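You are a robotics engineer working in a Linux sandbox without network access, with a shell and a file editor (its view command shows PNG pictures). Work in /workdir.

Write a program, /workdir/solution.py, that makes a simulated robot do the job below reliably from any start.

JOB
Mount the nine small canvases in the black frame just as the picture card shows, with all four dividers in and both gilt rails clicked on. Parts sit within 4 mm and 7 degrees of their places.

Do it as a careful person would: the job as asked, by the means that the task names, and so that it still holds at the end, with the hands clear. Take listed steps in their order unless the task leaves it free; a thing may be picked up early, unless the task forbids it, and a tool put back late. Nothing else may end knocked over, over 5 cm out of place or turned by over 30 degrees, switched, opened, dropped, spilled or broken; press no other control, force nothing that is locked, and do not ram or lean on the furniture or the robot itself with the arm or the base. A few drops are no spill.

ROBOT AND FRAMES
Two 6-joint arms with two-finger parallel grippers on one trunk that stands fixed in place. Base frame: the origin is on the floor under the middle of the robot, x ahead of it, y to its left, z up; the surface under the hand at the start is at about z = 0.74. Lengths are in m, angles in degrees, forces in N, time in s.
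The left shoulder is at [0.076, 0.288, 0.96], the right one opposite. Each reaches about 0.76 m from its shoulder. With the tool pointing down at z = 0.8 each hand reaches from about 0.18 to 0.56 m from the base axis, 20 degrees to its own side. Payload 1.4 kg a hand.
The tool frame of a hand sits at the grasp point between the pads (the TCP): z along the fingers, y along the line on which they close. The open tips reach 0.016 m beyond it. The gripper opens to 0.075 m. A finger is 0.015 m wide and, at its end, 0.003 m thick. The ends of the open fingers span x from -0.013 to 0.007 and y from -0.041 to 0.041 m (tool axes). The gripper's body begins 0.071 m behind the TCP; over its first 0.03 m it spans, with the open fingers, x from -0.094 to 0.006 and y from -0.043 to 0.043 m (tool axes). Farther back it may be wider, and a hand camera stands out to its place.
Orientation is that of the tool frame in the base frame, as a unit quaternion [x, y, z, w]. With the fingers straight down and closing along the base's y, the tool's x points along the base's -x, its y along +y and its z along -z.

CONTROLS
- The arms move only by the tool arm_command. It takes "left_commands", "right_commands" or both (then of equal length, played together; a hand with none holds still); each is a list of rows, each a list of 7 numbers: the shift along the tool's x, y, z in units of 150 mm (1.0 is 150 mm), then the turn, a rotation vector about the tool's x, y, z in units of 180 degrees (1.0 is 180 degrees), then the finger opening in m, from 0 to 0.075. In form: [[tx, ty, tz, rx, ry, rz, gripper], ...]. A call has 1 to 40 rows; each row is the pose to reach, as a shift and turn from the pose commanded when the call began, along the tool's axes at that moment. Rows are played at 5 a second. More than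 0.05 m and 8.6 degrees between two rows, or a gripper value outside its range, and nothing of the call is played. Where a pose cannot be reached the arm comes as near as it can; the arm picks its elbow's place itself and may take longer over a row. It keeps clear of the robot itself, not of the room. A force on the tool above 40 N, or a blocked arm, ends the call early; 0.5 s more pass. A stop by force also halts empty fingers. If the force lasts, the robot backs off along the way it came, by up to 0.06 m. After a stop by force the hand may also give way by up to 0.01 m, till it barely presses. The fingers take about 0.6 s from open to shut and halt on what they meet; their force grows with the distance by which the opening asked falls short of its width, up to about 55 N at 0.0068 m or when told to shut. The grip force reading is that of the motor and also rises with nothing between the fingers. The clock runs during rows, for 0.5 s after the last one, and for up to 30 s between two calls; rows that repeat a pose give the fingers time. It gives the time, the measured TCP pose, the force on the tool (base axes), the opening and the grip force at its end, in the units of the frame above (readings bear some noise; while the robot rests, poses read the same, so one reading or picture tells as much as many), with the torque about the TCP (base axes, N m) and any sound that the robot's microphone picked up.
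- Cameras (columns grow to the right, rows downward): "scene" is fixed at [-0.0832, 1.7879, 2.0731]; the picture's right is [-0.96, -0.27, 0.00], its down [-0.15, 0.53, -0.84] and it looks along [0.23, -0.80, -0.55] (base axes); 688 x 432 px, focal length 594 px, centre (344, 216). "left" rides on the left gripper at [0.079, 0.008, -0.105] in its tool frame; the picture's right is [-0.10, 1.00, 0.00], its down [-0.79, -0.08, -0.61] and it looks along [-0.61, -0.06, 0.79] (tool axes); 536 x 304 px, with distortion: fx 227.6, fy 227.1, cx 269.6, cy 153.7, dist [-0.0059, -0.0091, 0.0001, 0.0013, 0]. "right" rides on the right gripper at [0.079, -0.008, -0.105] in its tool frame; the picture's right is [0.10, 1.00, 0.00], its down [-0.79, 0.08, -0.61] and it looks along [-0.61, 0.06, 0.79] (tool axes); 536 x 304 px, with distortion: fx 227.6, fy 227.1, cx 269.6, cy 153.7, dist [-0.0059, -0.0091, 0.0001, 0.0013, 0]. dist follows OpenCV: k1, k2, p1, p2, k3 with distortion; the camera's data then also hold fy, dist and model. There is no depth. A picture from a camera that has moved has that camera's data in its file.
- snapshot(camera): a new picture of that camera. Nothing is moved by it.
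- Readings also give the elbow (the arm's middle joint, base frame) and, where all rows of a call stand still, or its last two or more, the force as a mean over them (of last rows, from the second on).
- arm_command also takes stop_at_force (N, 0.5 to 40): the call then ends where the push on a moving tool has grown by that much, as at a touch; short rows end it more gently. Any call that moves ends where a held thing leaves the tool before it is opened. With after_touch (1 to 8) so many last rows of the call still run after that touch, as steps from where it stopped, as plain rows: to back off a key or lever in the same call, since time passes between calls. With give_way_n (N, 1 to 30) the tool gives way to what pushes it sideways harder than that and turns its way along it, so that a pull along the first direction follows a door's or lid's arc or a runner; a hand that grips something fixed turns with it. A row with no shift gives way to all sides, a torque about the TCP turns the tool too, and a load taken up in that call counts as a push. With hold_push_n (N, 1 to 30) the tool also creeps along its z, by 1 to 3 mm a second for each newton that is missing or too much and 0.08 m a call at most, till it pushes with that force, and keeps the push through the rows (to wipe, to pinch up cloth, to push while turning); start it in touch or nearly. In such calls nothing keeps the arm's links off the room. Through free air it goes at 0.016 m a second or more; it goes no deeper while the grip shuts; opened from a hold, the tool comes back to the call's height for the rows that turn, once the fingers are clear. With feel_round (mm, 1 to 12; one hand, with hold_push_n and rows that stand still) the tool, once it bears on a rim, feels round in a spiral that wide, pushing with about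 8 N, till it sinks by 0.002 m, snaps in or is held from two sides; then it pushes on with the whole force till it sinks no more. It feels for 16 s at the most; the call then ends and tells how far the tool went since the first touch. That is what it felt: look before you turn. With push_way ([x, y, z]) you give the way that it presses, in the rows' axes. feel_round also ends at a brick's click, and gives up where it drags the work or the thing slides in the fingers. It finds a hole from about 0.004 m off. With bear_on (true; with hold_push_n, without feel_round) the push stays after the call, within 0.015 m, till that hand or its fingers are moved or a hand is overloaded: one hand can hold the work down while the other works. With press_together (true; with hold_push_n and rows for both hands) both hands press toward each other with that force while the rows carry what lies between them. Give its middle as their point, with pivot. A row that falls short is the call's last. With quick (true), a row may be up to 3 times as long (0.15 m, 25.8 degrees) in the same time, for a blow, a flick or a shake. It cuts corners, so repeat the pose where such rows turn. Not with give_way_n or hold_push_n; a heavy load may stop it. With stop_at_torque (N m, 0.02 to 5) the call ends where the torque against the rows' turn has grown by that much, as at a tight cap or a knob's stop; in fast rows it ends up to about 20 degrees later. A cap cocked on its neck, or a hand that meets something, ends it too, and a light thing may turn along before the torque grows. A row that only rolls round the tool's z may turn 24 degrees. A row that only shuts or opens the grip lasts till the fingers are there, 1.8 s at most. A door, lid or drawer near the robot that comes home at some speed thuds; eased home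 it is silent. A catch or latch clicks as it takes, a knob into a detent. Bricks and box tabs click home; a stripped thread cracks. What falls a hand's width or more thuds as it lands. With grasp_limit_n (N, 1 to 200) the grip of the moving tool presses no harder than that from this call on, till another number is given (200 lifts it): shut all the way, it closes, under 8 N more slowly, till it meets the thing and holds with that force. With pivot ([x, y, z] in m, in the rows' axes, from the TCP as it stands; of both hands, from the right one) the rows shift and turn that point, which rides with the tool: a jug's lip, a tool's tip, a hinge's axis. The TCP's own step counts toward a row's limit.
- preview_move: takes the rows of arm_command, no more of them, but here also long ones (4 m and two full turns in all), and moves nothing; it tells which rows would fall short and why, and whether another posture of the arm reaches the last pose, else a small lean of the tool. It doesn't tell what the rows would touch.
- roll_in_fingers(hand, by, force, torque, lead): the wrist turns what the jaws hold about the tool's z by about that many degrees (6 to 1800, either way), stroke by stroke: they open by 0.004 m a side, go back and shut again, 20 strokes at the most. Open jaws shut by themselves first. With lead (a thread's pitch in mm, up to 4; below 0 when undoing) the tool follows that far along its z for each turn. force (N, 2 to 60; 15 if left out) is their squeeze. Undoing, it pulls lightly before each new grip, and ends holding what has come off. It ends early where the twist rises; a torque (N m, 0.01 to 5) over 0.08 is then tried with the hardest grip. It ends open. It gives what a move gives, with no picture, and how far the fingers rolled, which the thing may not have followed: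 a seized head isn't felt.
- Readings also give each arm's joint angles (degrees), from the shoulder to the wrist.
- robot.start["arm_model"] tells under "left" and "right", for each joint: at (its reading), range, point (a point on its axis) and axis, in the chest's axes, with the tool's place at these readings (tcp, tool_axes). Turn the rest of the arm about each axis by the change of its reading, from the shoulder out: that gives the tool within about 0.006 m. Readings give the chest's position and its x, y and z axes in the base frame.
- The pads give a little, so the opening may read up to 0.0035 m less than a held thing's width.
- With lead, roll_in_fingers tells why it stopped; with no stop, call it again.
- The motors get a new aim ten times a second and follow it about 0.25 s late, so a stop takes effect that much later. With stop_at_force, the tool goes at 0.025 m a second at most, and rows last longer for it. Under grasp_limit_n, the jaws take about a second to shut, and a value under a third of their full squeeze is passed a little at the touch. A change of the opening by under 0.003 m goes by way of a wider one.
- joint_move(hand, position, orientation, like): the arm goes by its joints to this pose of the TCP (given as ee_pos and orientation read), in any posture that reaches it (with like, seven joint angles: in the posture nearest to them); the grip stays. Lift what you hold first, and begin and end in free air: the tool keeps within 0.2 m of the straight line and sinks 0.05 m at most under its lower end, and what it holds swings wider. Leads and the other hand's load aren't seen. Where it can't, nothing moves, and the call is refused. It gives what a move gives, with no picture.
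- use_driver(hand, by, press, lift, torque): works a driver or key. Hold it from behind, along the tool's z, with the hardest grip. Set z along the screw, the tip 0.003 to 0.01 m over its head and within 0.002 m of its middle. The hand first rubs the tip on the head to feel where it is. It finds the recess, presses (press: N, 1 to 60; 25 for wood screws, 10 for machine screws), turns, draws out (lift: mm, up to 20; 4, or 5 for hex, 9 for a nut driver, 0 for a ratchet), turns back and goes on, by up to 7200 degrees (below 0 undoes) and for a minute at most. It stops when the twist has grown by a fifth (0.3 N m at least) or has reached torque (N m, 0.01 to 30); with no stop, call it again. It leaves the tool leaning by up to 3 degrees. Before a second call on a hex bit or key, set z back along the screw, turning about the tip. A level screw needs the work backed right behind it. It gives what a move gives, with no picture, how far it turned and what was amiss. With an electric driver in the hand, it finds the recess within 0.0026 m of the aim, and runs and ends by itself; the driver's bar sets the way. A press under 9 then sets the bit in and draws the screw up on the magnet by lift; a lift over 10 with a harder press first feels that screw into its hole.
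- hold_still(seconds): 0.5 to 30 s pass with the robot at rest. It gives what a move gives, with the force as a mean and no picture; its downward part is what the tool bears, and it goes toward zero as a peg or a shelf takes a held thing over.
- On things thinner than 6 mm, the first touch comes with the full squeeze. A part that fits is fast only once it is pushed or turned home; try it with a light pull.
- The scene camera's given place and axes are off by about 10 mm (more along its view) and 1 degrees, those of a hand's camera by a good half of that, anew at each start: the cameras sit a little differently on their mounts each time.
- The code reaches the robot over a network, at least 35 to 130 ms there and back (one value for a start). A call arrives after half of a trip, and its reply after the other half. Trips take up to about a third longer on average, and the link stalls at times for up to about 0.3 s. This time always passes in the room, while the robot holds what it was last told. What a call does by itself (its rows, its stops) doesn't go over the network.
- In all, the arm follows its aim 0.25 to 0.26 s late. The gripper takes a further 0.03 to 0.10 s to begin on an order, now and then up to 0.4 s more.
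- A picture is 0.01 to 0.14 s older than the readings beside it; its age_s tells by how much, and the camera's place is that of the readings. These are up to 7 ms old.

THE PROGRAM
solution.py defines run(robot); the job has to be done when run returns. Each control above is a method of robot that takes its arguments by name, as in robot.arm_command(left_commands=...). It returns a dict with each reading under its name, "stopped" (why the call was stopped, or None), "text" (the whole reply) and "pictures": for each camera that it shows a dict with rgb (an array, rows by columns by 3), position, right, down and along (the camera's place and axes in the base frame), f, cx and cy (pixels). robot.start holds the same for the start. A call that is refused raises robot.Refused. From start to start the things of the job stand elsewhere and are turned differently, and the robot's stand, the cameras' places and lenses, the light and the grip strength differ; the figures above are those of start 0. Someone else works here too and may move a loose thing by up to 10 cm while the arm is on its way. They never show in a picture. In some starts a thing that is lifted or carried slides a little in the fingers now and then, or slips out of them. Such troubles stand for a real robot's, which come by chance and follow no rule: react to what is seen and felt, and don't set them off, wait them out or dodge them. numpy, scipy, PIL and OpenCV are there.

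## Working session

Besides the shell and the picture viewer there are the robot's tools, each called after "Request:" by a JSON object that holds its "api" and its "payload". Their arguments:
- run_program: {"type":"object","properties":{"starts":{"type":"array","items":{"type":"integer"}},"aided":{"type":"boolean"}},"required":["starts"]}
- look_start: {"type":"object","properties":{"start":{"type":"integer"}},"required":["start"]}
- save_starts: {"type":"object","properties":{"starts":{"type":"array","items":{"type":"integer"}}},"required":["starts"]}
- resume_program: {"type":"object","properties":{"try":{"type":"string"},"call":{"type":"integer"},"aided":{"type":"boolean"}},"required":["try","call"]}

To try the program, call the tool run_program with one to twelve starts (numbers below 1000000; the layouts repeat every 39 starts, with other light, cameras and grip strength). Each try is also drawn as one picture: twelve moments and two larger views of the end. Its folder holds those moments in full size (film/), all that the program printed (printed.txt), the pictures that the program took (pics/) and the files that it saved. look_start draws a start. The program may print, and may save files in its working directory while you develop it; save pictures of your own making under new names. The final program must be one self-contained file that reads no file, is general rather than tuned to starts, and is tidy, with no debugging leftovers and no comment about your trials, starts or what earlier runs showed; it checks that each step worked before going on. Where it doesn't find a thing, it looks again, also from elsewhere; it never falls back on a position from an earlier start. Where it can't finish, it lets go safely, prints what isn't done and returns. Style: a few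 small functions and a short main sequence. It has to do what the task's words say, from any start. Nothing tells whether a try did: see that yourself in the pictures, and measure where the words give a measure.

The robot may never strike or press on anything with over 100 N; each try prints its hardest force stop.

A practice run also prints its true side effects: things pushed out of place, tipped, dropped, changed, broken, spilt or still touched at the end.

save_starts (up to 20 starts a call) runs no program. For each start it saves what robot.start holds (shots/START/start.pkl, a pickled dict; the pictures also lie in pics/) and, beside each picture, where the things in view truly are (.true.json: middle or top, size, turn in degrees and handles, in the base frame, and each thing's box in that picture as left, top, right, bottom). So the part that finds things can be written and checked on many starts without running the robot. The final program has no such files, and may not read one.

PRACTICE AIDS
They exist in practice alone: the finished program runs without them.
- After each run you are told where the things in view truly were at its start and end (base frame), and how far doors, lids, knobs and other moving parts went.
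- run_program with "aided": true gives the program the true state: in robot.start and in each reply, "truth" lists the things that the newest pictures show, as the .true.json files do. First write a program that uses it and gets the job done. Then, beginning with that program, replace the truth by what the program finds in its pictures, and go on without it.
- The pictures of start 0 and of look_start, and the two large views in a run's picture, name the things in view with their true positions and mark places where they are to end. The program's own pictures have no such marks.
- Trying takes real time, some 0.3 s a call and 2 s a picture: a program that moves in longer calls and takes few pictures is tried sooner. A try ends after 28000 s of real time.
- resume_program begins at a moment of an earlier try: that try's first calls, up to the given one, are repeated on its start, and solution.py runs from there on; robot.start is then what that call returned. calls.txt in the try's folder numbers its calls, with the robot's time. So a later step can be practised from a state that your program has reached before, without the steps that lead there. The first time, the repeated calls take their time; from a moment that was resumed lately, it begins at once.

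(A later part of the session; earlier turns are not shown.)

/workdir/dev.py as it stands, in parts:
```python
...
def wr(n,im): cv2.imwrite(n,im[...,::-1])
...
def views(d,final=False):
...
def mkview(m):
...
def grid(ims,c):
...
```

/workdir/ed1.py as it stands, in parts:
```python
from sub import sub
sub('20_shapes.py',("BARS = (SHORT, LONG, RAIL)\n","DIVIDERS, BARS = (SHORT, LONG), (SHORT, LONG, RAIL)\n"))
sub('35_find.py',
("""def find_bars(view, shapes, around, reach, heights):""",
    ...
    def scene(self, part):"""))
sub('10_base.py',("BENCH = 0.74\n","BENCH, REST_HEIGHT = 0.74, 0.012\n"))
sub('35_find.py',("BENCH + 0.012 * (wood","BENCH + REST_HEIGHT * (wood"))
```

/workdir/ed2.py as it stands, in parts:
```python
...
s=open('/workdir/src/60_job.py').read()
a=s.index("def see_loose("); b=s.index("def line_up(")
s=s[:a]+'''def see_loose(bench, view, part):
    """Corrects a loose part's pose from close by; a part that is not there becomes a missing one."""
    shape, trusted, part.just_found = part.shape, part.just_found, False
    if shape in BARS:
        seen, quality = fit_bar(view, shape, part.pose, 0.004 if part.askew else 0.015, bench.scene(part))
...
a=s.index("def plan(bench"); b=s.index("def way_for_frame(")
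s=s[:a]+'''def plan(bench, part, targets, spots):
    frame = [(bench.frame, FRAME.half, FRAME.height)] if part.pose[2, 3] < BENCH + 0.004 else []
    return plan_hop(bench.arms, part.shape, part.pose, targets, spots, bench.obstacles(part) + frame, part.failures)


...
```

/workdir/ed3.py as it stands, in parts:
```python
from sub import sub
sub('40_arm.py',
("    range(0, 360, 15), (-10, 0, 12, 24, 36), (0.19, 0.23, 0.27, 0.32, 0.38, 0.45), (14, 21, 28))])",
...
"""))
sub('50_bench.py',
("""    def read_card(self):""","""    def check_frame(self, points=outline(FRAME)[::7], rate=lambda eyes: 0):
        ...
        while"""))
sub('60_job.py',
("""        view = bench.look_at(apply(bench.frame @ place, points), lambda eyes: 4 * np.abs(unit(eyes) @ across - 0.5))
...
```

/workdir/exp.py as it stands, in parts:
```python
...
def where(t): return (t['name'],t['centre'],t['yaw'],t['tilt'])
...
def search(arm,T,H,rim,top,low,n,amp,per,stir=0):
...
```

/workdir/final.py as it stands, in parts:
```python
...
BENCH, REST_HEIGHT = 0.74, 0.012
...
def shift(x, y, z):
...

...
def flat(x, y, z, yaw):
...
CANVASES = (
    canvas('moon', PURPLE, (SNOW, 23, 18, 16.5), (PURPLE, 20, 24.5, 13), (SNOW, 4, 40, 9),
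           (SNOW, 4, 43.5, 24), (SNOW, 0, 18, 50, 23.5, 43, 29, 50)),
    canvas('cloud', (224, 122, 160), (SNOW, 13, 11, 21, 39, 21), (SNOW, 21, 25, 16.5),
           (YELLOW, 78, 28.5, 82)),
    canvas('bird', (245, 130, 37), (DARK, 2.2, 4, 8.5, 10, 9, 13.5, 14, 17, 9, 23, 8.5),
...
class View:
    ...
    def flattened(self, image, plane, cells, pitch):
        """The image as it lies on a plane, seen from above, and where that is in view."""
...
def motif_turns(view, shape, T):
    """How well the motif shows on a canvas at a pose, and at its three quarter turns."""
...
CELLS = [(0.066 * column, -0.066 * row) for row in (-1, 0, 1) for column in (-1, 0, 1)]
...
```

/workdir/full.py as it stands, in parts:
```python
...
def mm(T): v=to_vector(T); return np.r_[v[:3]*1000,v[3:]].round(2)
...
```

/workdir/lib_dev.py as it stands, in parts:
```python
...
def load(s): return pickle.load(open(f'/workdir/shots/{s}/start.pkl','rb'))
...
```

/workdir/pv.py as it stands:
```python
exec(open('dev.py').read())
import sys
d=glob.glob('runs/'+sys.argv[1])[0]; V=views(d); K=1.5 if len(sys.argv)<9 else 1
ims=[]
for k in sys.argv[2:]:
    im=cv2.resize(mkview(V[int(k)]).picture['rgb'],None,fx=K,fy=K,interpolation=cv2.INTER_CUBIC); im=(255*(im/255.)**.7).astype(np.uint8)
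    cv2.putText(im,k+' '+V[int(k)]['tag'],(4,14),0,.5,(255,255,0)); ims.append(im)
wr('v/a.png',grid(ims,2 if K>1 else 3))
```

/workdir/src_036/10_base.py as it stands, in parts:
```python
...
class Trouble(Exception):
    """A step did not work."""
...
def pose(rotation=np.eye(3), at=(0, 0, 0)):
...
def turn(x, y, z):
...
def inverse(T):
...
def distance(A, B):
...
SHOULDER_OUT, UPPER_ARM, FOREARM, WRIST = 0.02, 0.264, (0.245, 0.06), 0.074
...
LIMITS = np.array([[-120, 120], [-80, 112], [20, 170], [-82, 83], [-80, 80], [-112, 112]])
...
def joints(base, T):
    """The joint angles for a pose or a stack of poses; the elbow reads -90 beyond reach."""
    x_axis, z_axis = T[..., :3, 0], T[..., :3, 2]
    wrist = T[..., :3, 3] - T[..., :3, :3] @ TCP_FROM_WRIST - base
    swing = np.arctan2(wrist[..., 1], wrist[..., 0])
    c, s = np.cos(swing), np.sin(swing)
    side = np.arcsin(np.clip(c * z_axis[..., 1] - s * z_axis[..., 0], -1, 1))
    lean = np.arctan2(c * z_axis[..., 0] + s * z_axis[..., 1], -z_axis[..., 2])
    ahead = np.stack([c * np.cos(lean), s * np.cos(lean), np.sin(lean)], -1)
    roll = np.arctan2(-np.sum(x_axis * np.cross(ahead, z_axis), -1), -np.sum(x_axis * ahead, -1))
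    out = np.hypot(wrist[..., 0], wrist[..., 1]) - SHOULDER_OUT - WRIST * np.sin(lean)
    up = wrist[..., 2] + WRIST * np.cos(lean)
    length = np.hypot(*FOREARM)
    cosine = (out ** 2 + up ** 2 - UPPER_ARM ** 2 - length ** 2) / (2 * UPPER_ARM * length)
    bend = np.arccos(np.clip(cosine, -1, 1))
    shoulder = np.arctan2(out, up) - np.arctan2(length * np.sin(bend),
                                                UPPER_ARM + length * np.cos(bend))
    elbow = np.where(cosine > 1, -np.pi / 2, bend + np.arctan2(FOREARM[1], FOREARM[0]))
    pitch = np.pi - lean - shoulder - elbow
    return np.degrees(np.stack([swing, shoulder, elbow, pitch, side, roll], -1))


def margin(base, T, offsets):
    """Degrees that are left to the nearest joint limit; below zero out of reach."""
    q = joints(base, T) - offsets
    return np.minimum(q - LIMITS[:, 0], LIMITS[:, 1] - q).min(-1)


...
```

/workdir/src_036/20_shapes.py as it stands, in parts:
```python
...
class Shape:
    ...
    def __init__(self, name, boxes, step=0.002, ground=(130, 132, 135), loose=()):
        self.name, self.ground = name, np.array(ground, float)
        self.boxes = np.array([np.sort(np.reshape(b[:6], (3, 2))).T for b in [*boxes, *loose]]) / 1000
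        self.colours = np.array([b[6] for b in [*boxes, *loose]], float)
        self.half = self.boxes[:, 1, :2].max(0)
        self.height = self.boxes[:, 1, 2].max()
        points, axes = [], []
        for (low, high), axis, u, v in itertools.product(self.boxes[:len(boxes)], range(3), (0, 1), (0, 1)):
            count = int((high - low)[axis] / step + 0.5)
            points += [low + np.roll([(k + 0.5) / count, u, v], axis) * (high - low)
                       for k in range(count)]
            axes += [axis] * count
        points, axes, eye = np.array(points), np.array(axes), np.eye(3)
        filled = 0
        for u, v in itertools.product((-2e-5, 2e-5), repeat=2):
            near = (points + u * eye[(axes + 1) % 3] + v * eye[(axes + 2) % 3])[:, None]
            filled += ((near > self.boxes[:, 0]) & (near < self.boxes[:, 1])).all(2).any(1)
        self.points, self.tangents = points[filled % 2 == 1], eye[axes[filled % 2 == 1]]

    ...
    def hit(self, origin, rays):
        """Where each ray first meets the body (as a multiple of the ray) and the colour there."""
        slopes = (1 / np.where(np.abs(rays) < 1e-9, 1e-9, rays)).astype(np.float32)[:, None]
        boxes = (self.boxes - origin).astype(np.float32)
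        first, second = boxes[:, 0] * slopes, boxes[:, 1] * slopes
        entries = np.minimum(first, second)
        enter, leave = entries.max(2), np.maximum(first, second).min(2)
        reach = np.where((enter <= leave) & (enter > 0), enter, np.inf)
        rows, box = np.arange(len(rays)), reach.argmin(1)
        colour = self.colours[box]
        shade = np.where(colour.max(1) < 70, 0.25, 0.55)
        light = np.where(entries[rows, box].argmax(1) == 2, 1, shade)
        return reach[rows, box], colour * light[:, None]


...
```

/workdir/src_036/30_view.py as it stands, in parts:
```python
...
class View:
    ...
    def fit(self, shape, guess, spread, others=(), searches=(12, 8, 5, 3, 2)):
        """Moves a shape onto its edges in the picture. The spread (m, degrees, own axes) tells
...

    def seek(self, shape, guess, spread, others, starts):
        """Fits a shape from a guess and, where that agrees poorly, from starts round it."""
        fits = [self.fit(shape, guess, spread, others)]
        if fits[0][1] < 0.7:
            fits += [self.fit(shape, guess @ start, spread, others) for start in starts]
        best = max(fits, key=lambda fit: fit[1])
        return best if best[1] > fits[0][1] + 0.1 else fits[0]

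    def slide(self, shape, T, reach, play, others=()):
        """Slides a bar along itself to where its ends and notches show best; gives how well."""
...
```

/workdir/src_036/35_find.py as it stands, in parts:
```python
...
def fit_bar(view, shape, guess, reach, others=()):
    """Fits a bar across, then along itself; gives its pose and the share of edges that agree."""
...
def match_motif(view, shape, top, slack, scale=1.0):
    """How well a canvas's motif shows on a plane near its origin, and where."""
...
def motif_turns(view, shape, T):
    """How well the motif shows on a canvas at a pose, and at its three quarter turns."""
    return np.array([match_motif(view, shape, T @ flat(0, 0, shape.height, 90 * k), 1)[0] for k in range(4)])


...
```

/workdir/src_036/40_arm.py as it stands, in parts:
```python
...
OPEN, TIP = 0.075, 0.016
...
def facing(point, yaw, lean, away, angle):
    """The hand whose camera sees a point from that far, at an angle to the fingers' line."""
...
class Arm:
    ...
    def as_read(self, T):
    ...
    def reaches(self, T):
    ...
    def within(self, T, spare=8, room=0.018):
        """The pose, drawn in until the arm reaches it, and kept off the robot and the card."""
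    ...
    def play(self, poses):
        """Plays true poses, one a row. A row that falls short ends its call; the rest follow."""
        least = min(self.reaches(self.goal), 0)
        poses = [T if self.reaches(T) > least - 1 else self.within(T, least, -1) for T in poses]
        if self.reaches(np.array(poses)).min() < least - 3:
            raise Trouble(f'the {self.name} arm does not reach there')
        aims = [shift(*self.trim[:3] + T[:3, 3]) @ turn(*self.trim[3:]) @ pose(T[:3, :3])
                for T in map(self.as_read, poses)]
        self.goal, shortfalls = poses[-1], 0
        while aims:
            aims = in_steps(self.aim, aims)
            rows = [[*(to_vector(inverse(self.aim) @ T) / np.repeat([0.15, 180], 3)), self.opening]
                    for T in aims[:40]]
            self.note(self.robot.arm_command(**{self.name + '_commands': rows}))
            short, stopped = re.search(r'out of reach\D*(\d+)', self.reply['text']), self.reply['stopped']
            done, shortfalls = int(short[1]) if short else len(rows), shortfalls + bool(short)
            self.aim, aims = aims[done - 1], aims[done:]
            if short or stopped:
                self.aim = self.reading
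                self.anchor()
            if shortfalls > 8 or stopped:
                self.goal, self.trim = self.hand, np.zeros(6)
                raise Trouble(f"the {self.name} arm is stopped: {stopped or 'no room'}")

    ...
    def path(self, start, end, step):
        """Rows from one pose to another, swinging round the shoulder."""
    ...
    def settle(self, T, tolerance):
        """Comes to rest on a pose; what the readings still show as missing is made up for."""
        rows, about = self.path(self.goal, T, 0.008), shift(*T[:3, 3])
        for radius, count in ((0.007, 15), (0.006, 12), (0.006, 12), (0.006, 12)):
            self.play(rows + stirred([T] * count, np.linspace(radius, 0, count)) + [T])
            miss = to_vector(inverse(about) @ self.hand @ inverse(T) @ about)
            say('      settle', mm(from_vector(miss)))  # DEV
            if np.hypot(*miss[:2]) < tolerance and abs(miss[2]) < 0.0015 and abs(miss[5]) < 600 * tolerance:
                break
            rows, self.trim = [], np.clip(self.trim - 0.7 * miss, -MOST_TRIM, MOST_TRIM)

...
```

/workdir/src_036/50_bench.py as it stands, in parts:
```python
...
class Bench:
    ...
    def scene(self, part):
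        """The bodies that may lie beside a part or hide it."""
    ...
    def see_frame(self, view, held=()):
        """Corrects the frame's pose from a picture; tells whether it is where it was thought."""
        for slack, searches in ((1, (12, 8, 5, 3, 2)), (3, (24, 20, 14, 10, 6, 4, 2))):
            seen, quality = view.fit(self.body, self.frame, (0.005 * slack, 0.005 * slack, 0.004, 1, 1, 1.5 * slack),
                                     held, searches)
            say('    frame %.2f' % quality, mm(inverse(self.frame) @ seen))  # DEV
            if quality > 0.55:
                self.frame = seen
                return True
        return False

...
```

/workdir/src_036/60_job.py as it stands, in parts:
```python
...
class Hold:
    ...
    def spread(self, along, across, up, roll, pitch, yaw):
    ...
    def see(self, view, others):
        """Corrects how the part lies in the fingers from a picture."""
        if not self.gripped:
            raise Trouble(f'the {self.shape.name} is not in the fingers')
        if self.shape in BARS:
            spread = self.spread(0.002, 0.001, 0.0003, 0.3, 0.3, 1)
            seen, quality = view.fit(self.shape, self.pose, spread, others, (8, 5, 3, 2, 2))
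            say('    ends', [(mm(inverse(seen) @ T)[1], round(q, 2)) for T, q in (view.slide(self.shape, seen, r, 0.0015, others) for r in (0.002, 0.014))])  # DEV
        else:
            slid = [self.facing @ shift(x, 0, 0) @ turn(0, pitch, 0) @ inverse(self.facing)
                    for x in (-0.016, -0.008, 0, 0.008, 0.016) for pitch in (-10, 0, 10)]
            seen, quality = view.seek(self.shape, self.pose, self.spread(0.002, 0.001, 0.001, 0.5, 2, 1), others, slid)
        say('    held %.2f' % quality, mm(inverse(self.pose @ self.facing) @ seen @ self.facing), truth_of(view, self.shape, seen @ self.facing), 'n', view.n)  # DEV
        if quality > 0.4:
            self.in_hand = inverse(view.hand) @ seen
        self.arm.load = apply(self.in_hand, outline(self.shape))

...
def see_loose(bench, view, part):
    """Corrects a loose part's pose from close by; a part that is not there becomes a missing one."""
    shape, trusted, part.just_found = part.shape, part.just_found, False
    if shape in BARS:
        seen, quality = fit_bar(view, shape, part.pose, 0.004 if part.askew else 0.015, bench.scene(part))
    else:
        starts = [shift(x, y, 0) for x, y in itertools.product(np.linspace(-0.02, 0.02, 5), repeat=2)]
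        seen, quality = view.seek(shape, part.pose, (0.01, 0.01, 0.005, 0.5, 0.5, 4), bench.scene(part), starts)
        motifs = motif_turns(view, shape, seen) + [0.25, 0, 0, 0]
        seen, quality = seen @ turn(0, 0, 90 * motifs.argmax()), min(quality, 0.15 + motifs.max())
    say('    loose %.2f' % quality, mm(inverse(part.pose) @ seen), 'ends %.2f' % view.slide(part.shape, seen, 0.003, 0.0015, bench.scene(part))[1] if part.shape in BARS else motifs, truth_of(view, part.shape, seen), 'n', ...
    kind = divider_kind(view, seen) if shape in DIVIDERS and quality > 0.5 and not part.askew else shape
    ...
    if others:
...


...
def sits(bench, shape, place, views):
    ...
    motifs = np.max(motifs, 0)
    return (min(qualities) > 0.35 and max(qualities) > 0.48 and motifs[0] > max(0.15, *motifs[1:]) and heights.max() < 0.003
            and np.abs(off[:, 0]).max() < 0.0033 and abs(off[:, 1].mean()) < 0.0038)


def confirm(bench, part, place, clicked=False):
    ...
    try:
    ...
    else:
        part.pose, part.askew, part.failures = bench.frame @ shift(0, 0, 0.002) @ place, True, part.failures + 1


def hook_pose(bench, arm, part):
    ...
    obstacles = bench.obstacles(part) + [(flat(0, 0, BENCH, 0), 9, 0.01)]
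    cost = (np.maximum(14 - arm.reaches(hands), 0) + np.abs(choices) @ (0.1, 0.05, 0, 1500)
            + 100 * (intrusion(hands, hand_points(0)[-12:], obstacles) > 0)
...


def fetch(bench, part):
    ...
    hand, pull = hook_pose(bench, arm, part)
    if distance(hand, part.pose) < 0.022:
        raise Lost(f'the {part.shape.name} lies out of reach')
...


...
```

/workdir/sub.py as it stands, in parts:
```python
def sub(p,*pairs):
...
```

```bash
cd /workdir; cat sub.py; cat > e.py <<'EOF'
from sub import sub
sub('20_shapes.py',
('''        self.name, self.ground = name, np.array(ground, float)
''','''        self.name, self.ground, self.motif = name, np.array(ground, float), None
'''),
('''        colour = self.colours[box]
        shade = np.where(colour.max(1) < 70, 0.25, 0.55)
        light = np.where(entries[rows, box].argmax(1) == 2, 1, shade)
        return reach[rows, box], colour * light[:, None]
''','''        reach, colour = reach[rows, box], self.colours[box]
        top, sides = colour, colour * np.where(colour.max(1) < 70, 0.25, 0.55)[:, None]
        if self.motif is not None:
            x, y, _ = (origin + rays * np.minimum(reach, 9)[:, None]).T
            top = self.motif[tuple(np.clip(12.5 + 500 * np.array([-y, x]), 0, 24).astype(int))]
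        return reach, np.where(entries[rows, box].argmax(1)[:, None] == 2, top, sides)
'''))
EOF
python3 e.py; (python3 t44.py chk1.pkl > o1.txt 2>&1 & python3 t44.py chk2.pkl > o2.txt 2>&1; wait); cat o1.txt o2.txt | wc -l; cat o1.txt o2.txt | sort -n | head -20
```

```text
def sub(p,*pairs):
    p='/workdir/src/'+p; s=open(p).read()
    for a,b in pairs:
        assert s.count(a)==1,(p,a,s.count(a)); s=s.replace(a,b)
    open(p,'w').write(s)
202
-0.31 033_start11 moon 222 top 12 tilt 15 [0.43 0.23] [0.64 0.29 0.21 0.4  0.41]
-0.26 036_start21 mountain 142 top 10 tilt 13 [0.49 0.4 ] [0.39 0.71 0.27 0.16 0.34]
-0.24 036_start26 mountain 154 top 11 tilt 14 [0.37 0.46] [0.4  0.66 0.35 0.25 0.41]
-0.14 036_start21 mountain 209 top 10 tilt 13 [0.32 0.42] [0.41 0.51 0.41 0.28 0.31]
0.01 033_start11 moon 160 top 12 tilt 15 [0.34 0.39] [0.34 0.36 0.27 0.32 0.31]
0.09 036_start28 field 233 top 0 tilt 0 [0.96 0.43] [0.61 0.49 0.4  0.38 0.33]
0.15 036_start10 sun 83 top 0 tilt 0 [0.65 0.57] [0.45 0.46 0.45 0.37 0.45]
0.15 036_start25 field 154 top 0 tilt 0 [0.56 0.95] [0.44 0.55 0.6  0.36 0.36]
0.17 036_start16 tree 141 top 0 tilt 0 [0.7  0.85] [0.52 0.6  0.51 0.53 0.51]
0.18 036_start21 mountain 220 top 0 tilt 0 [0.55 0.74] [0.38 0.46 0.42 0.4  0.41]
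0.19 033_start11 sun 85 top 0 tilt 0 [0.66 0.93] [0.5  0.59 0.61 0.53 0.37]
0.19 036_start26 moon 260 top 0 tilt 0 [0.57 0.78] [0.37 0.34 0.49 0.46 0.34]
0.20 036_start16 sun 110 top 0 tilt 0 [0.61 0.92] [0.47 0.49 0.5  0.42 0.57]
0.21 033_start5 sun 142 top 0 tilt 0 [0.91 0.79] [0.47 0.6  0.64 0.37 0.36]
0.22 036_start28 moon 231 top 0 tilt 0 [0.62 0.9 ] [0.48 0.41 0.52 0.54 0.47]
0.23 033_start11 barn 127 top 0 tilt 0 [0.68 0.95] [0.44 0.53 0.58 0.49 0.38]
0.23 033_start15 bird 182 top 0 tilt 0 [0.89 0.9 ] [0.5  0.66 0.54 0.5  0.45]
0.23 033_start22 field 116 top 0 tilt 0 [0.72 0.86] [0.39 0.52 0.56 0.38 0.23]
0.24 033_start14 sun 186 top 0 tilt 0 [0.85 0.74] [0.42 0.56 0.55 0.44 0.39]
0.24 036_start17 lake 168 top 0 tilt 0 [0.67 0.75] [0.45 0.47 0.46 0.37 0.25]
```

```bash
cd /workdir; grep -h "sits.*divider" runs/03[36]*/log.txt | python3 -c "
import sys,re
R=[]
for l in sys.stdin:
    q=[float(x) for x in re.search(r'\[(.*?)\]',l)[1].split()]; t=re.search(r'z (\S+)\.\.(\S+)',l)
    R.append((sum(q)/2,q,l.split()[1],t and t[2],l[l.index('off'):].strip()))
for r in sorted(R)[:14]: print(r)
"
cat > t45.py <<'EOF'
exec(open('dev.py').read())
say=lambda *a:0
ims=[]
for it in pickle.load(open('chk1.pkl','rb'))+pickle.load(open('chk2.pkl','rb')):
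    sh=CANVASES[it['i']]; place=flat(*CELLS[it['i']],.006,0)
    for mv,T,bars,cs in it['views']:
        v=mkview(mv); s=motif_turns(v,sh,T@place)
        if s[0]<0.3:
            p,shown=v.flattened(v.picture['rgb'],T@place@shift(0,0,.022),60,.001)
            if shown.mean()>.95:
                print(it['d'],it['name'],mv['n'],s,'max',v.picture['rgb'].max((0,1)),np.percentile(p.max(2),[10,50,75,90]),it['top'].round()); ims.append(cv2.resize(p,None,fx=3,fy=3))
wr('v/a.png',grid(ims,6))
EOF
python3 t45.py
```

```text
(0.49, [0.25, 0.73], 'grey', '11', 'off [-8.3 -4.1 -3.5 -5.1 -3.2  4.4] TRUE(-9 9 z 0..11 yaw -1) n 59')
(0.66, [0.66, 0.66], 'white', '4', 'off [0.  1.3 0.8 0.1 0.6 0.4] TRUE(-0 0 z 0..4 yaw 0) n 75')
(0.665, [0.66, 0.67], 'white', '0', 'off [ 0.2 -0.4 -0.1 -0.2 -0.5  0.2] TRUE(-0 1 z 0..0 yaw 0) n 65')
(0.67, [0.67, 0.67], 'white', '0', 'off [ 0.2 -0.2 -0.3  0.3  0.5 -0.8] TRUE(-0 1 z 0..0 yaw 0) n 113')
(0.67, [0.67, 0.67], 'white', '0', 'off [ 0.7  0.   0.2 -0.3 -0.2  0.1] TRUE(0 0 z 0..0 yaw 0) n 99')
(0.67, [0.67, 0.67], 'white', '0', 'off [-0.5  0.2 -0.6 -0.4  1.  -0.6] TRUE(0 0 z 0..0 yaw 0) n 74')
(0.675, [0.67, 0.68], 'white', '0', 'off [ 0.3  0.8  0.8  0.   0.3 -0.1] TRUE(-0 -1 z 0..0 yaw 0) n 84')
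(0.675, [0.68, 0.67], 'white', '0', 'off [ 0.8 -0.2 -0.5 -0.   0.5 -0.6] TRUE(-0 -0 z 0..0 yaw 0) n 63')
(0.685, [0.67, 0.7], 'white', '0', 'off [ 0.1  0.3 -0.1 -0.2  0.3  0. ] TRUE(-1 1 z 0..0 yaw 0) n 88')
(0.685, [0.68, 0.69], 'white', '0', 'off [ 0.2 -0.  -0.2 -0.5 -0.5  0.7] TRUE(-1 1 z 0..0 yaw 0) n 80')
(0.685, [0.7, 0.67], 'white', '0', 'off [-0.   1.4  1.2 -0.2  0.1  0.8] TRUE(0 -1 z 0..0 yaw 1) n 100')
(0.69, [0.67, 0.71], 'white', '0', 'off [ 0.  -0.6 -0.1 -0.2 -0.6  0. ] TRUE(0 0 z 0..0 yaw 0) n 68')
(0.69, [0.68, 0.7], 'white', '0', 'off [ 0.7  0.1  0.6  0.1 -0.4  0.1] TRUE(0 0 z 0..0 yaw 0) n 73')
(0.695, [0.7, 0.69], 'white', '0', 'off [-0.3  0.4 -0.3 -0.5  1.  -0.8] TRUE(-0 -0 z 0..0 yaw 0) n 89')Traceback (most recent call last):
  File "/workdir/t45.py", line 11, in <module>
    print(it['d'],it['name'],mv['n'],s,'max',v.picture['rgb'].max((0,1)),np.percentile(p.max(2),[10,50,75,90]),it['top'].round()); ims.append(cv2.resize(p,None,fx=3,fy=3))
                                                                                                               ^^^^^^^^^^^^^^^
AttributeError: 'float' object has no attribute 'round'
```

View /workdir/v/a.png

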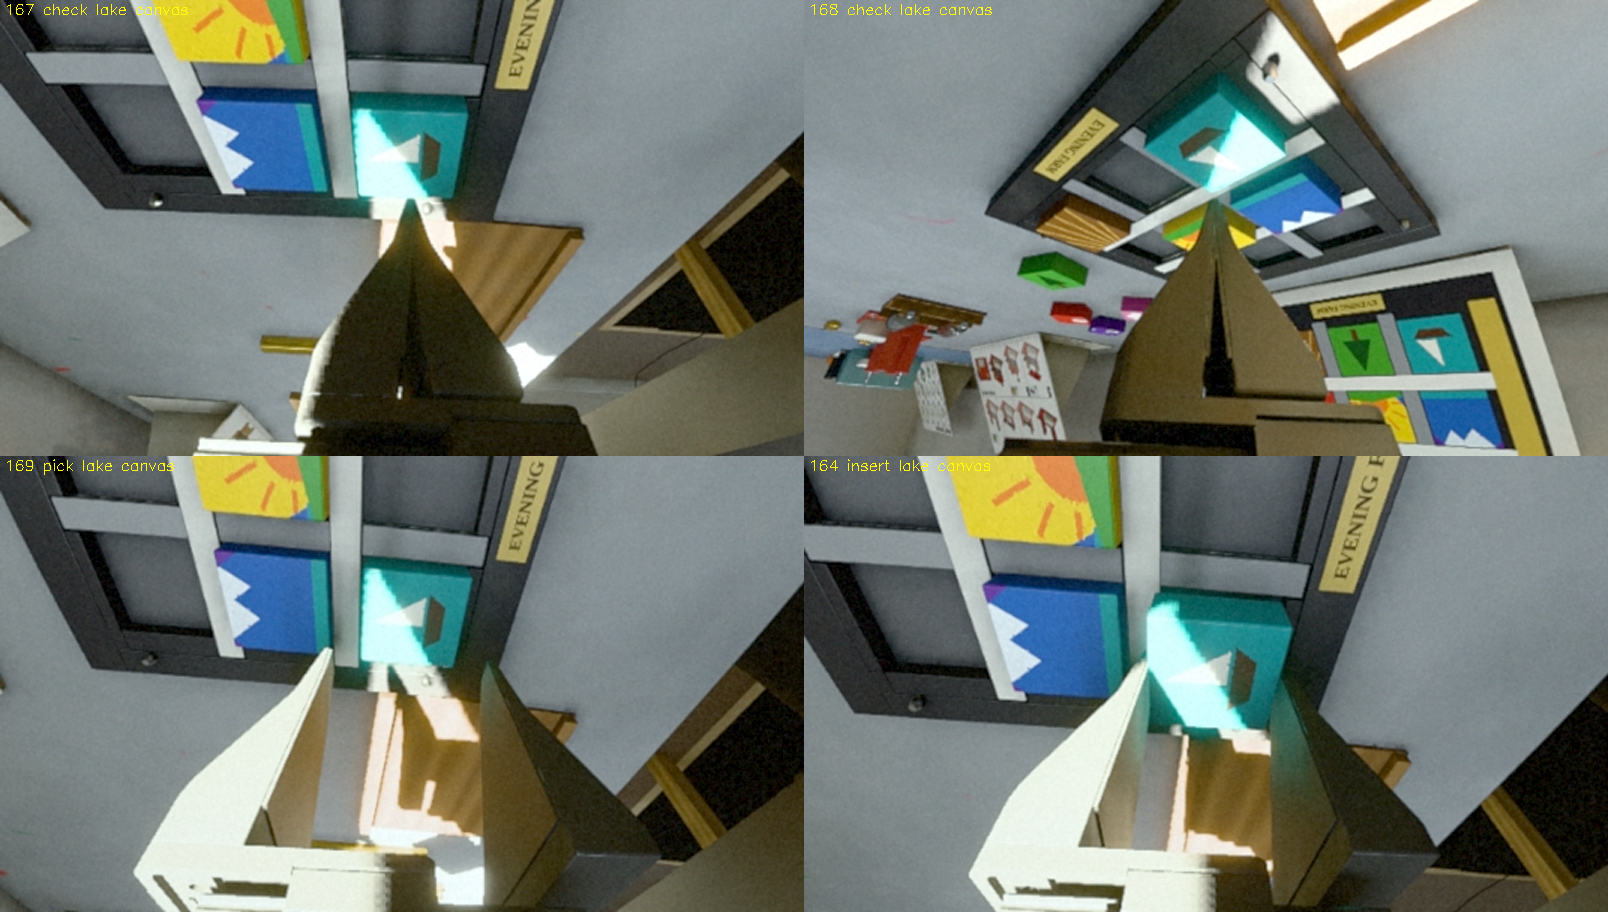

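```bash
cd /workdir; sed -i "s/it\['top'\].round()/round(it['top'])/" t45.py; python3 t45.py; grep -H -B8 -A3 "TRUE(-0 0 z 0..4 yaw 0) n 75" runs/03[36]*/log.txt | cut -c1-200; grep -H "sits.*divider" runs/03[36]*/log.txt | grep -v "z -\?[01]\.\.-\?[01] " | cut -c1-200
```

```text
runs/036_start17 lake 167 [-0.2  -0.27 -0.81 -0.9 ] max [255 255 255] [ 44.  134.5 254.  255. ] 0
runs/036_start17 lake 168 [-0.14 -0.28 -0.84 -0.92] max [255 255 255] [ 57. 126. 253. 255.] 0
runs/036_start21 mountain 208 [ 0.2  -0.54 -0.17 -0.21] max [255 249 255] [ 49.   139.   149.25 156.  ] 10
runs/036_start8 tree 122 [-0.3  -0.58 -0.51 -0.61] max [255 255 250] [ 47. 122. 182. 250.] 0
runs/036_start8 tree 123 [-0.79 -0.94 -0.94 -0.96] max [255 255 255] [ 54. 112. 218. 251.] 0
runs/033_start11 moon 159 [ 0.21 -0.61 -0.57 -0.32] max [255 240 255] [ 34. 144. 156. 162.] 12
runs/033_start11 moon 160 [-0.24 -0.47 -0.19 -0.17] max [255 250 255] [ 31. 180. 194. 201.] 12
runs/033_start37/log.txt-      settle [-0.16  0.2   0.47 -0.22 -0.06  0.13]
runs/033_start37/log.txt-    frame 0.81 [ 0.08 -0.14  0.14  0.08 -0.01  0.09]
runs/033_start37/log.txt-    held 1.00 [ 0.06 -0.   -0.01  0.01 -0.06  0.  ] T(2 -1 -0 tilt 10/10) n 72
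runs/033_start37/log.txt-   line up 3 [ 0.25  0.09  0.47 -0.26  0.01  0.08]
runs/033_start37/log.txt-    frame 0.81 [-0.9  -0.08 -0.7  -0.39  0.12  0.17]
runs/033_start37/log.txt-   stroke 0 [ 0.75  0.18 -0.5   1.69  0.01  0.31] [] TRUE(-0 0 z 0..0 yaw 0) n 73
runs/033_start37/log.txt-    frame 0.84 [ 1.6  -1.15  1.24  0.28  0.01 -0.15]
runs/033_start37/log.txt-    frame 0.86 [-0.92  2.27 -0.67  0.21 -0.22  0.21]
runs/033_start37/log.txt:   sits white divider [0.66 0.66] [1. 0. 0. 0.] apart 0.96 off [0.  1.3 0.8 0.1 0.6 0.4] TRUE(-0 0 z 0..4 yaw 0) n 75
runs/033_start37/log.txt-CHECKPOINT 206 cloud canvas
runs/033_start37/log.txt-443 PLAN cloud canvas 6.7 right side 180 lean 13 [ 203. -306.  739.  178.] [ 296. -380.  740.  120.] False 
runs/033_start37/log.txt-    loose 0.89 [ 0.43 -0.77  0.8   0.07 -0.27  0.37] [ 0.83  0.05 -0.01  0.38] T(-3 5 1 tilt 0/1) n 76
runs/033_start15/log.txt:   sits grey divider [0.25 0.73] [1. 0. 0. 0.] apart 1.32 off [-8.3 -4.1 -3.5 -5.1 -3.2  4.4] TRUE(-9 9 z 0..11 yaw -1) n 59
runs/033_start37/log.txt:   sits white divider [0.66 0.66] [1. 0. 0. 0.] apart 0.96 off [0.  1.3 0.8 0.1 0.6 0.4] TRUE(-0 0 z 0..4 yaw 0) n 75
runs/036_start13/log.txt:   sits grey divider [0.89 0.91] [1. 0. 0. 0.] apart 1.35 off [ 4.1 -2.2  5.9 -2.2 -3.1 -1.9] TRUE(-1 -6 z 0..10 yaw 1) n 48
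runs/036_start9/log.txt:   sits grey divider [0.72 0.88] [1. 0. 0. 0.] apart 1.21 off [-1.2  3.8 -0.5 -2.7 -3.3  9.1] TRUE(-2 7 z 0..11 yaw 0) n 61
```

View /workdir/v/a.png

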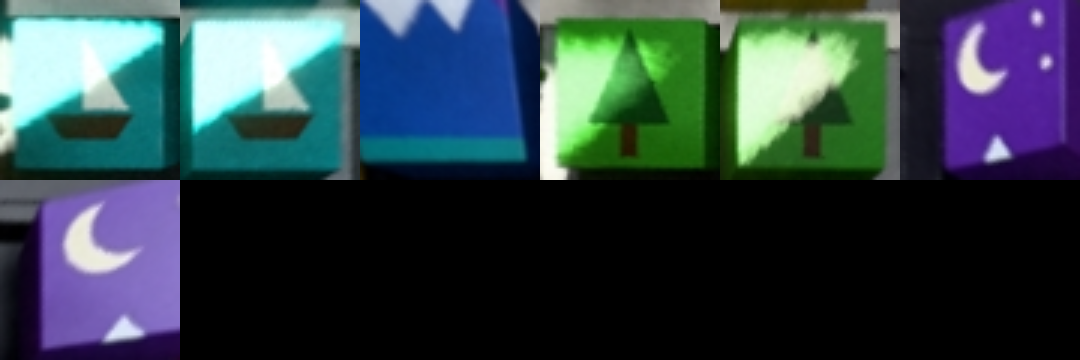

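```bash
cd /workdir; cat > e.py <<'EOF'
exec(open('dev.py').read())
V=views('runs/033_start37')
for m in V[72:230:1]:
    L=[(round((t['foot_top_z'][1]-BENCH-.016)*1000),round(t['tilt'])) for t in m['truth'] or [] if t['name']=='long divider']
    if m['n']<80 or m['n']%10==0: print(m['n'],m['tag'],L)
EOF
python3 e.py; python3 pv.py 033_start37 73 74 75 76
```

```text
72 insert white divider [(14, 10), (0, 0)]
73 insert white divider [(0, 1), (0, 0)]
74 check white divider [(4, 18), (0, 0)]
75 check white divider [(4, 18), (0, 0)]
76 pick cloud canvas [(4, 18), (0, 0)]
77 pick cloud canvas [(4, 18), (0, 0)]
78 pick cloud canvas [(4, 18), (0, 0)]
79 pick cloud canvas [(4, 18), (0, 0)]
80 pick cloud canvas [(4, 18), (0, 0)]
90 pick field canvas [(0, 0), (0, 0)]
100 pick lake canvas [(0, 0), (0, 0)]
110 check lake canvas [(0, 0), (0, 0)]
120 check bird canvas [(0, 0), (0, 0)]
130 pick mountain canvas [(0, 0), (0, 0)]
140 insert mountain canvas [(0, 0), (0, 0)]
150 insert moon canvas [(0, 0), (0, 0)]
160 check barn canvas [(0, 0), (0, 0)]
170 check sun canvas [(0, 0), (0, 0)]
180 check gilt rail [(0, 0), (0, 0)]
190 pick gilt rail [(0, 0), (0, 0)]
200 pick gilt rail [(0, 0), (0, 0)]
210 check bird canvas [(0, 0), (0, 0)]
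```

View /workdir/v/a.png

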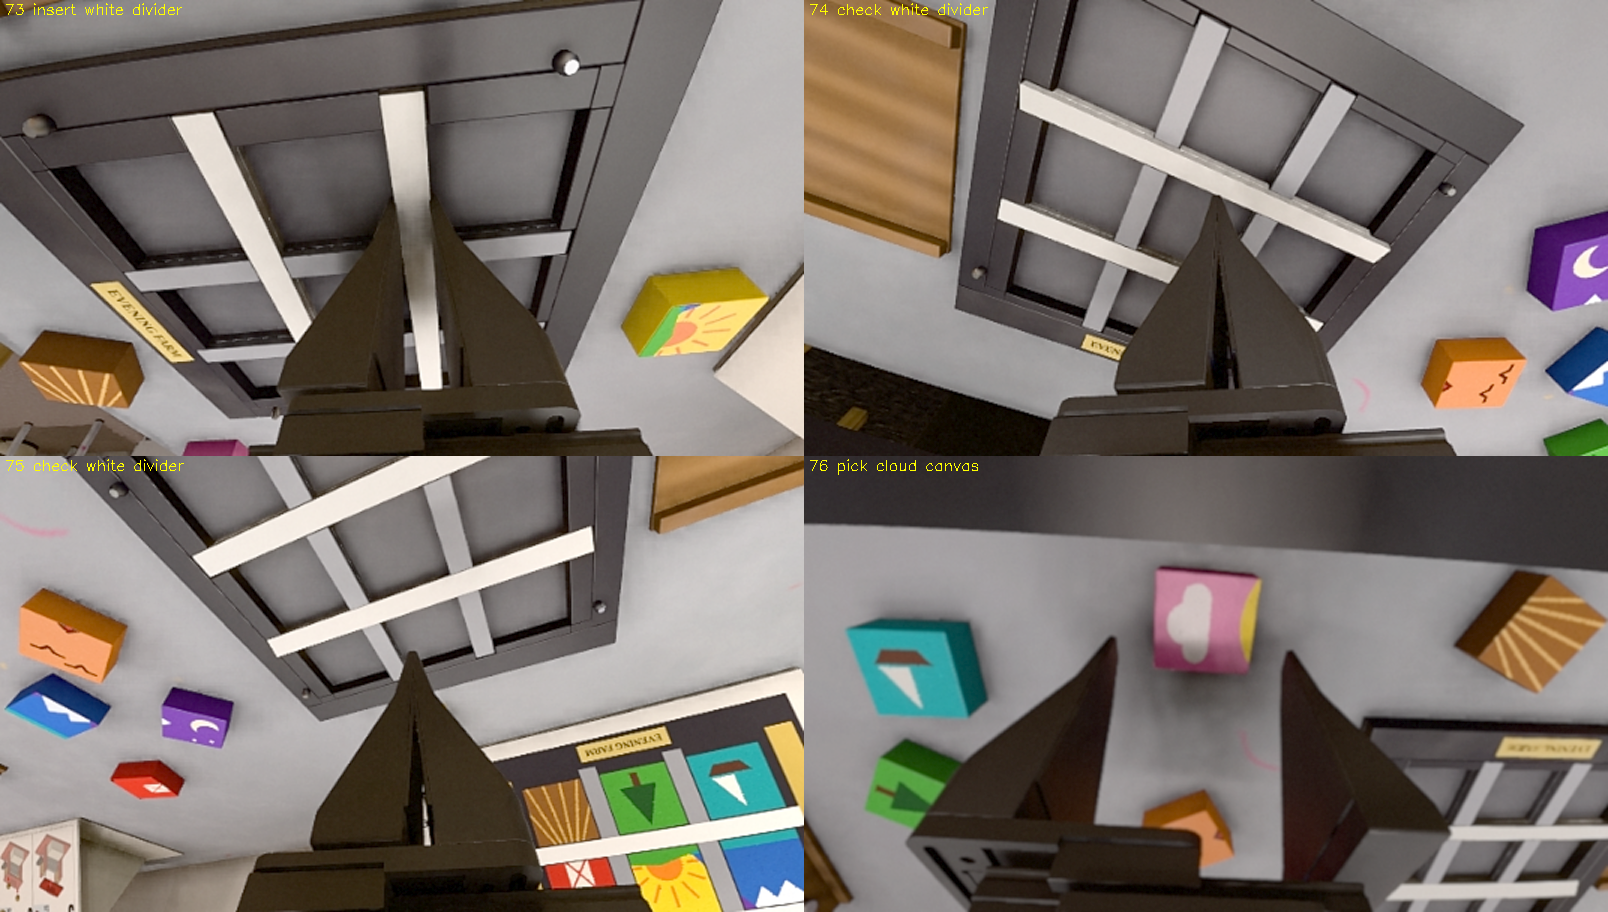

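```bash
cd /workdir; cat > e.py <<'EOF'
from sub import sub
sub('10_base.py',
('''    """The joint angles for a pose or a stack of poses; the elbow reads -90 beyond reach."""''',
 '''    """The joint angles for a pose or a stack of poses; beyond reach the elbow overstretches."""'''),
('''    elbow = np.where(cosine > 1, -np.pi / 2, bend + np.arctan2(FOREARM[1], FOREARM[0]))
''','''    elbow = bend + np.arctan2(FOREARM[1], FOREARM[0]) - np.maximum(cosine - 1, 0)
'''),
('''    """Degrees that are left to the nearest joint limit; below zero out of reach."""
    q = joints(base, T) - offsets
    return np.minimum(q - LIMITS[:, 0], LIMITS[:, 1] - q).min(-1)
''','''    """Degrees left to the nearest joint limit, or mm to full stretch; below zero out of reach."""
    q = joints(base, T) - offsets
    bend = np.radians(q[..., 2]) - np.arctan2(FOREARM[1], FOREARM[0])
    slack = 2000 * UPPER_ARM * (1 - np.cos(bend / 2))
    return np.minimum(np.minimum(q - LIMITS[:, 0], LIMITS[:, 1] - q).min(-1), slack)
'''))
sub('30_view.py',
('''    def seek(self, shape, guess, spread, others, starts):
        """Fits a shape from a guess and, where that agrees poorly, from starts round it."""
        fits = [self.fit(shape, guess, spread, others)]
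        if fits[0][1] < 0.7:
''','''    def seek(self, shape, guess, spread, others, starts, enough):
        """Fits a shape from a guess and, where that is not good enough, from starts round it."""
        fits = [self.fit(shape, guess, spread, others)]
        if fits[0][1] < enough:
'''),
('fits[0][1] + 0.1 else','fits[0][1] + 0.15 else'))
sub('35_find.py',
('''    """How well the motif shows on a canvas at a pose, and at its three quarter turns."""
    return np.array([match_motif(view, shape, T @ flat(0, 0, shape.height, 90 * k), 1)[0] for k in range(4)])
''','''    """How well the motif shows on a canvas at a pose, and at its three quarter turns. Where
    sunlight lies on the canvas, the pose's own turn has the benefit of the doubt."""
    top = T @ shift(0, 0, shape.height)
    scores = [match_motif(view, shape, top @ turn(0, 0, 90 * k), 1)[0] for k in range(4)]
    sunlit = np.mean(view.flattened(view.picture['rgb'].max(2), top, 12, 0.004)[0] > 235) > 0.05
    return np.array([max(scores[0], 0.35) if sunlit else scores[0], *scores[1:]])
'''))
sub('40_arm.py',
('''        least = min(self.reaches(self.goal), 0)
        poses = [T if self.reaches(T) > least - 1 else self.within(T, least, -1) for T in poses]
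        if self.reaches(np.array(poses)).min() < least - 3:
            raise Trouble(f'the {self.name} arm does not reach there')
        aims = [shift(*self.trim[:3] + T[:3, 3]) @ turn(*self.trim[3:]) @ pose(T[:3, :3])
                for T in map(self.as_read, poses)]
        self.goal, shortfalls = poses[-1], 0
''','''        least = min(self.reaches(self.goal), 1.5)
        aims = [shift(*self.trim[:3] + T[:3, 3]) @ turn(*self.trim[3:]) @ pose(T[:3, :3])
                for T in poses]
        aims = [T if self.reaches(T) > least - 0.5 else self.within(T, least, -1) for T in aims]
        if self.reaches(np.array(aims)).min() < min(least, 0) - 3:
            raise Trouble(f'the {self.name} arm does not reach there')
        self.goal = poses[-1] if self.reaches(poses[-1]) > least - 0.5 else aims[-1]
        aims, shortfalls = [self.as_read(T) for T in aims], 0
'''),
('''        rows, about = self.path(self.goal, T, 0.008), shift(*T[:3, 3])
''','''        if self.reaches(T) < 3:
            raise Trouble(f'the {self.name} arm has no room to work there')
        rows, about = self.path(self.goal, T, 0.008), shift(*T[:3, 3])
'''))
sub('50_bench.py',
('''        for slack, searches in ((1, (12, 8, 5, 3, 2)), (3, (24, 20, 14, 10, 6, 4, 2))):
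''','''        first = None
        for slack, searches in ((1, (12, 8, 5, 3, 2)), (3, (24, 20, 14, 10, 6, 4, 2))):
'''),
('''            if quality > 0.55:
                self.frame = seen
                return True
''','''            if quality > (0.47 if slack > 1 and distance(seen, first) < 0.001 else 0.55):
                self.frame = seen
                return True
            first = seen
'''))
sub('60_job.py',
('''            slid = [self.facing @ shift(x, 0, 0) @ turn(0, pitch, 0) @ inverse(self.facing)
                    for x in (-0.016, -0.008, 0, 0.008, 0.016) for pitch in (-10, 0, 10)]
            seen, quality = view.seek(self.shape, self.pose, self.spread(0.002, 0.001, 0.001, 0.5, 2, 1), others, slid)
''','''            spread = self.spread(0.002, 0.001, 0.001, 0.5, 1.5, 1)
            slid = [shift(*x * self.facing[:3, 0]) for x in (-0.016, -0.008, 0.008, 0.016)]
            seen, quality = view.seek(self.shape, self.pose, spread, others, slid, 0.4)
'''),
('''            say('    ends', [(mm(inverse(seen) @ T)[1], round(q, 2)) for T, q in (view.slide(self.shape, seen, r, 0.0015, others) for r in (0.002, 0.014))])  # DEV
''',''),
('''        seen, quality = fit_bar(view, shape, part.pose, 0.004 if part.askew else 0.015, bench.scene(part))
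''','''        seen, quality = fit_bar(view, shape, part.pose, 0.004 if part.askew else 0.015, bench.scene(part))
        if not part.askew:
            quality = min(quality, 0.25 + view.slide(shape, seen, 0.003, 0.0015, bench.scene(part))[1])
'''),
('bench.scene(part), starts)','bench.scene(part), starts, 0.7)'),
('''    return (min(qualities) > 0.35 and max(qualities) > 0.48 and''','''    return (min(qualities) > 0.3 and np.mean(qualities) > 0.53 and'''),
('np.maximum(14 - arm.reaches(hands), 0)','np.maximum(9 - arm.reaches(hands), 0)'),
('''    if distance(hand, part.pose) < 0.022:''','''    if distance(hand @ shift(0, 0, TIP), part.pose) < 0.02:'''),
('''        part.pose, part.askew, part.failures = bench.frame @ shift(0, 0, 0.002) @ place, True, part.failures + 1
''','''        part.pose = bench.frame @ shift(0, 0, 0.002) @ place
        part.askew, part.failures = True, part.failures + 1
'''))
EOF
python3 e.py; python3 build.py; cat t34.py | head -60
```

```text
1825 lines; longest 141 over 100: 141
# offline planner sim with the real Bench
exec(open('dev.py').read())
from lib_dev import alltruth,load
import sys
def say(*a): pass
class R:
    def __init__(s,k): s.start=load(k)
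def sim(k):
    b=Bench(R(k)); tr=alltruth(k); F=tpose([t for t in tr if 'frame' in t['name']][0]); b.frame=F; b.edge=.295 if k in(3,30) else .185
    card=flat(F[0,3]+.235,F[1,3]+.07,BENCH,-90); b.left.card=b.right.card=card
    b.fixed=[(card @ shift(0.056, 0.018, 0), np.array([0.21, 0.098]), 0.265)]
    b.places.update({shape: [flat(*cell, 0.006, 0)] for shape, cell in zip(CANVASES, CELLS)})
    for t in tr:
        sh={'short divider':SHORT,'long divider':LONG,'gilt rail':RAIL}.get(t['name']) or next((c for c in CANVASES if c.name==t['name']),None)
        p=next((p for p in b.parts if p.shape is sh and p.pose is None),None)
        if p: p.pose=tpose(t)
    ys = np.concatenate([apply(part.pose, outline(part.shape))[:, 1] for part in b.loose()]); b.span = max(ys.min(), -0.5), min(ys.max() + 0.02, 0.5)
    b.fixed += [(levelled(part.pose, BENCH), np.array([0.024, 0.075]), 0.012) for part in b.loose() if part.shape in (SHORT, LONG)]
    out='%d F %.2f %.2f %.0f '%(k,F[0,3],F[1,3],yaw_of(F)); worst=0; hops=0
    for _ in range(12):
        way,bl=way_for_frame(b)
        if way is None: break
        if bl:
            p=min(bl,key=lambda p:p.pose[1,3]); c,arm,G,spot,_=plan(b,p,b.free_spots(p,way),[]); p.pose=spot; out+='clr%.0f '%c
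        else:
            c=plan_hop(b.arms, FRAME, b.frame, [way[-1]], [], b.obstacles(),0)[0]; b.frame=way[-1]; out+='>%.2f,%.2f c%.0f '%(*b.frame[:2,3],c)
    while b.loose():
        p=next_part(b); w=''
        for j in range(6):
            places=open_places(b,p); c,arm,G,T,done=plan(b,p,[b.frame@P for P in places],b.free_spots(p))
            d=(b.right.base-p.pose[:3,3])*[1,1,0]
            if c>16 and p.shape in CANVASES and p.pose[0,3]>.46: p.pose=shift(*unit(d)*np.clip(np.linalg.norm(d)-.53,.06,.1))@p.pose; w+='f'; continue
            if not np.isfinite(c): w+='!!'+str(mm(p.pose)[:2]); break
            w+=arm.name[0].upper()+'%d'%round(180-tilt_of(G))+('*' if c>14 else ''); p.pose=T; hops+=1
            if done: worst=max(worst,effort(arm,T@G)); break
        b.set_place(p,min(places,key=lambda P:np.abs(b.frame@P-T).sum())); out+=w+' '
    print(out,hops,'%.1f'%worst,flush=True)
for k in map(int,sys.argv[1:]): sim(k)
```

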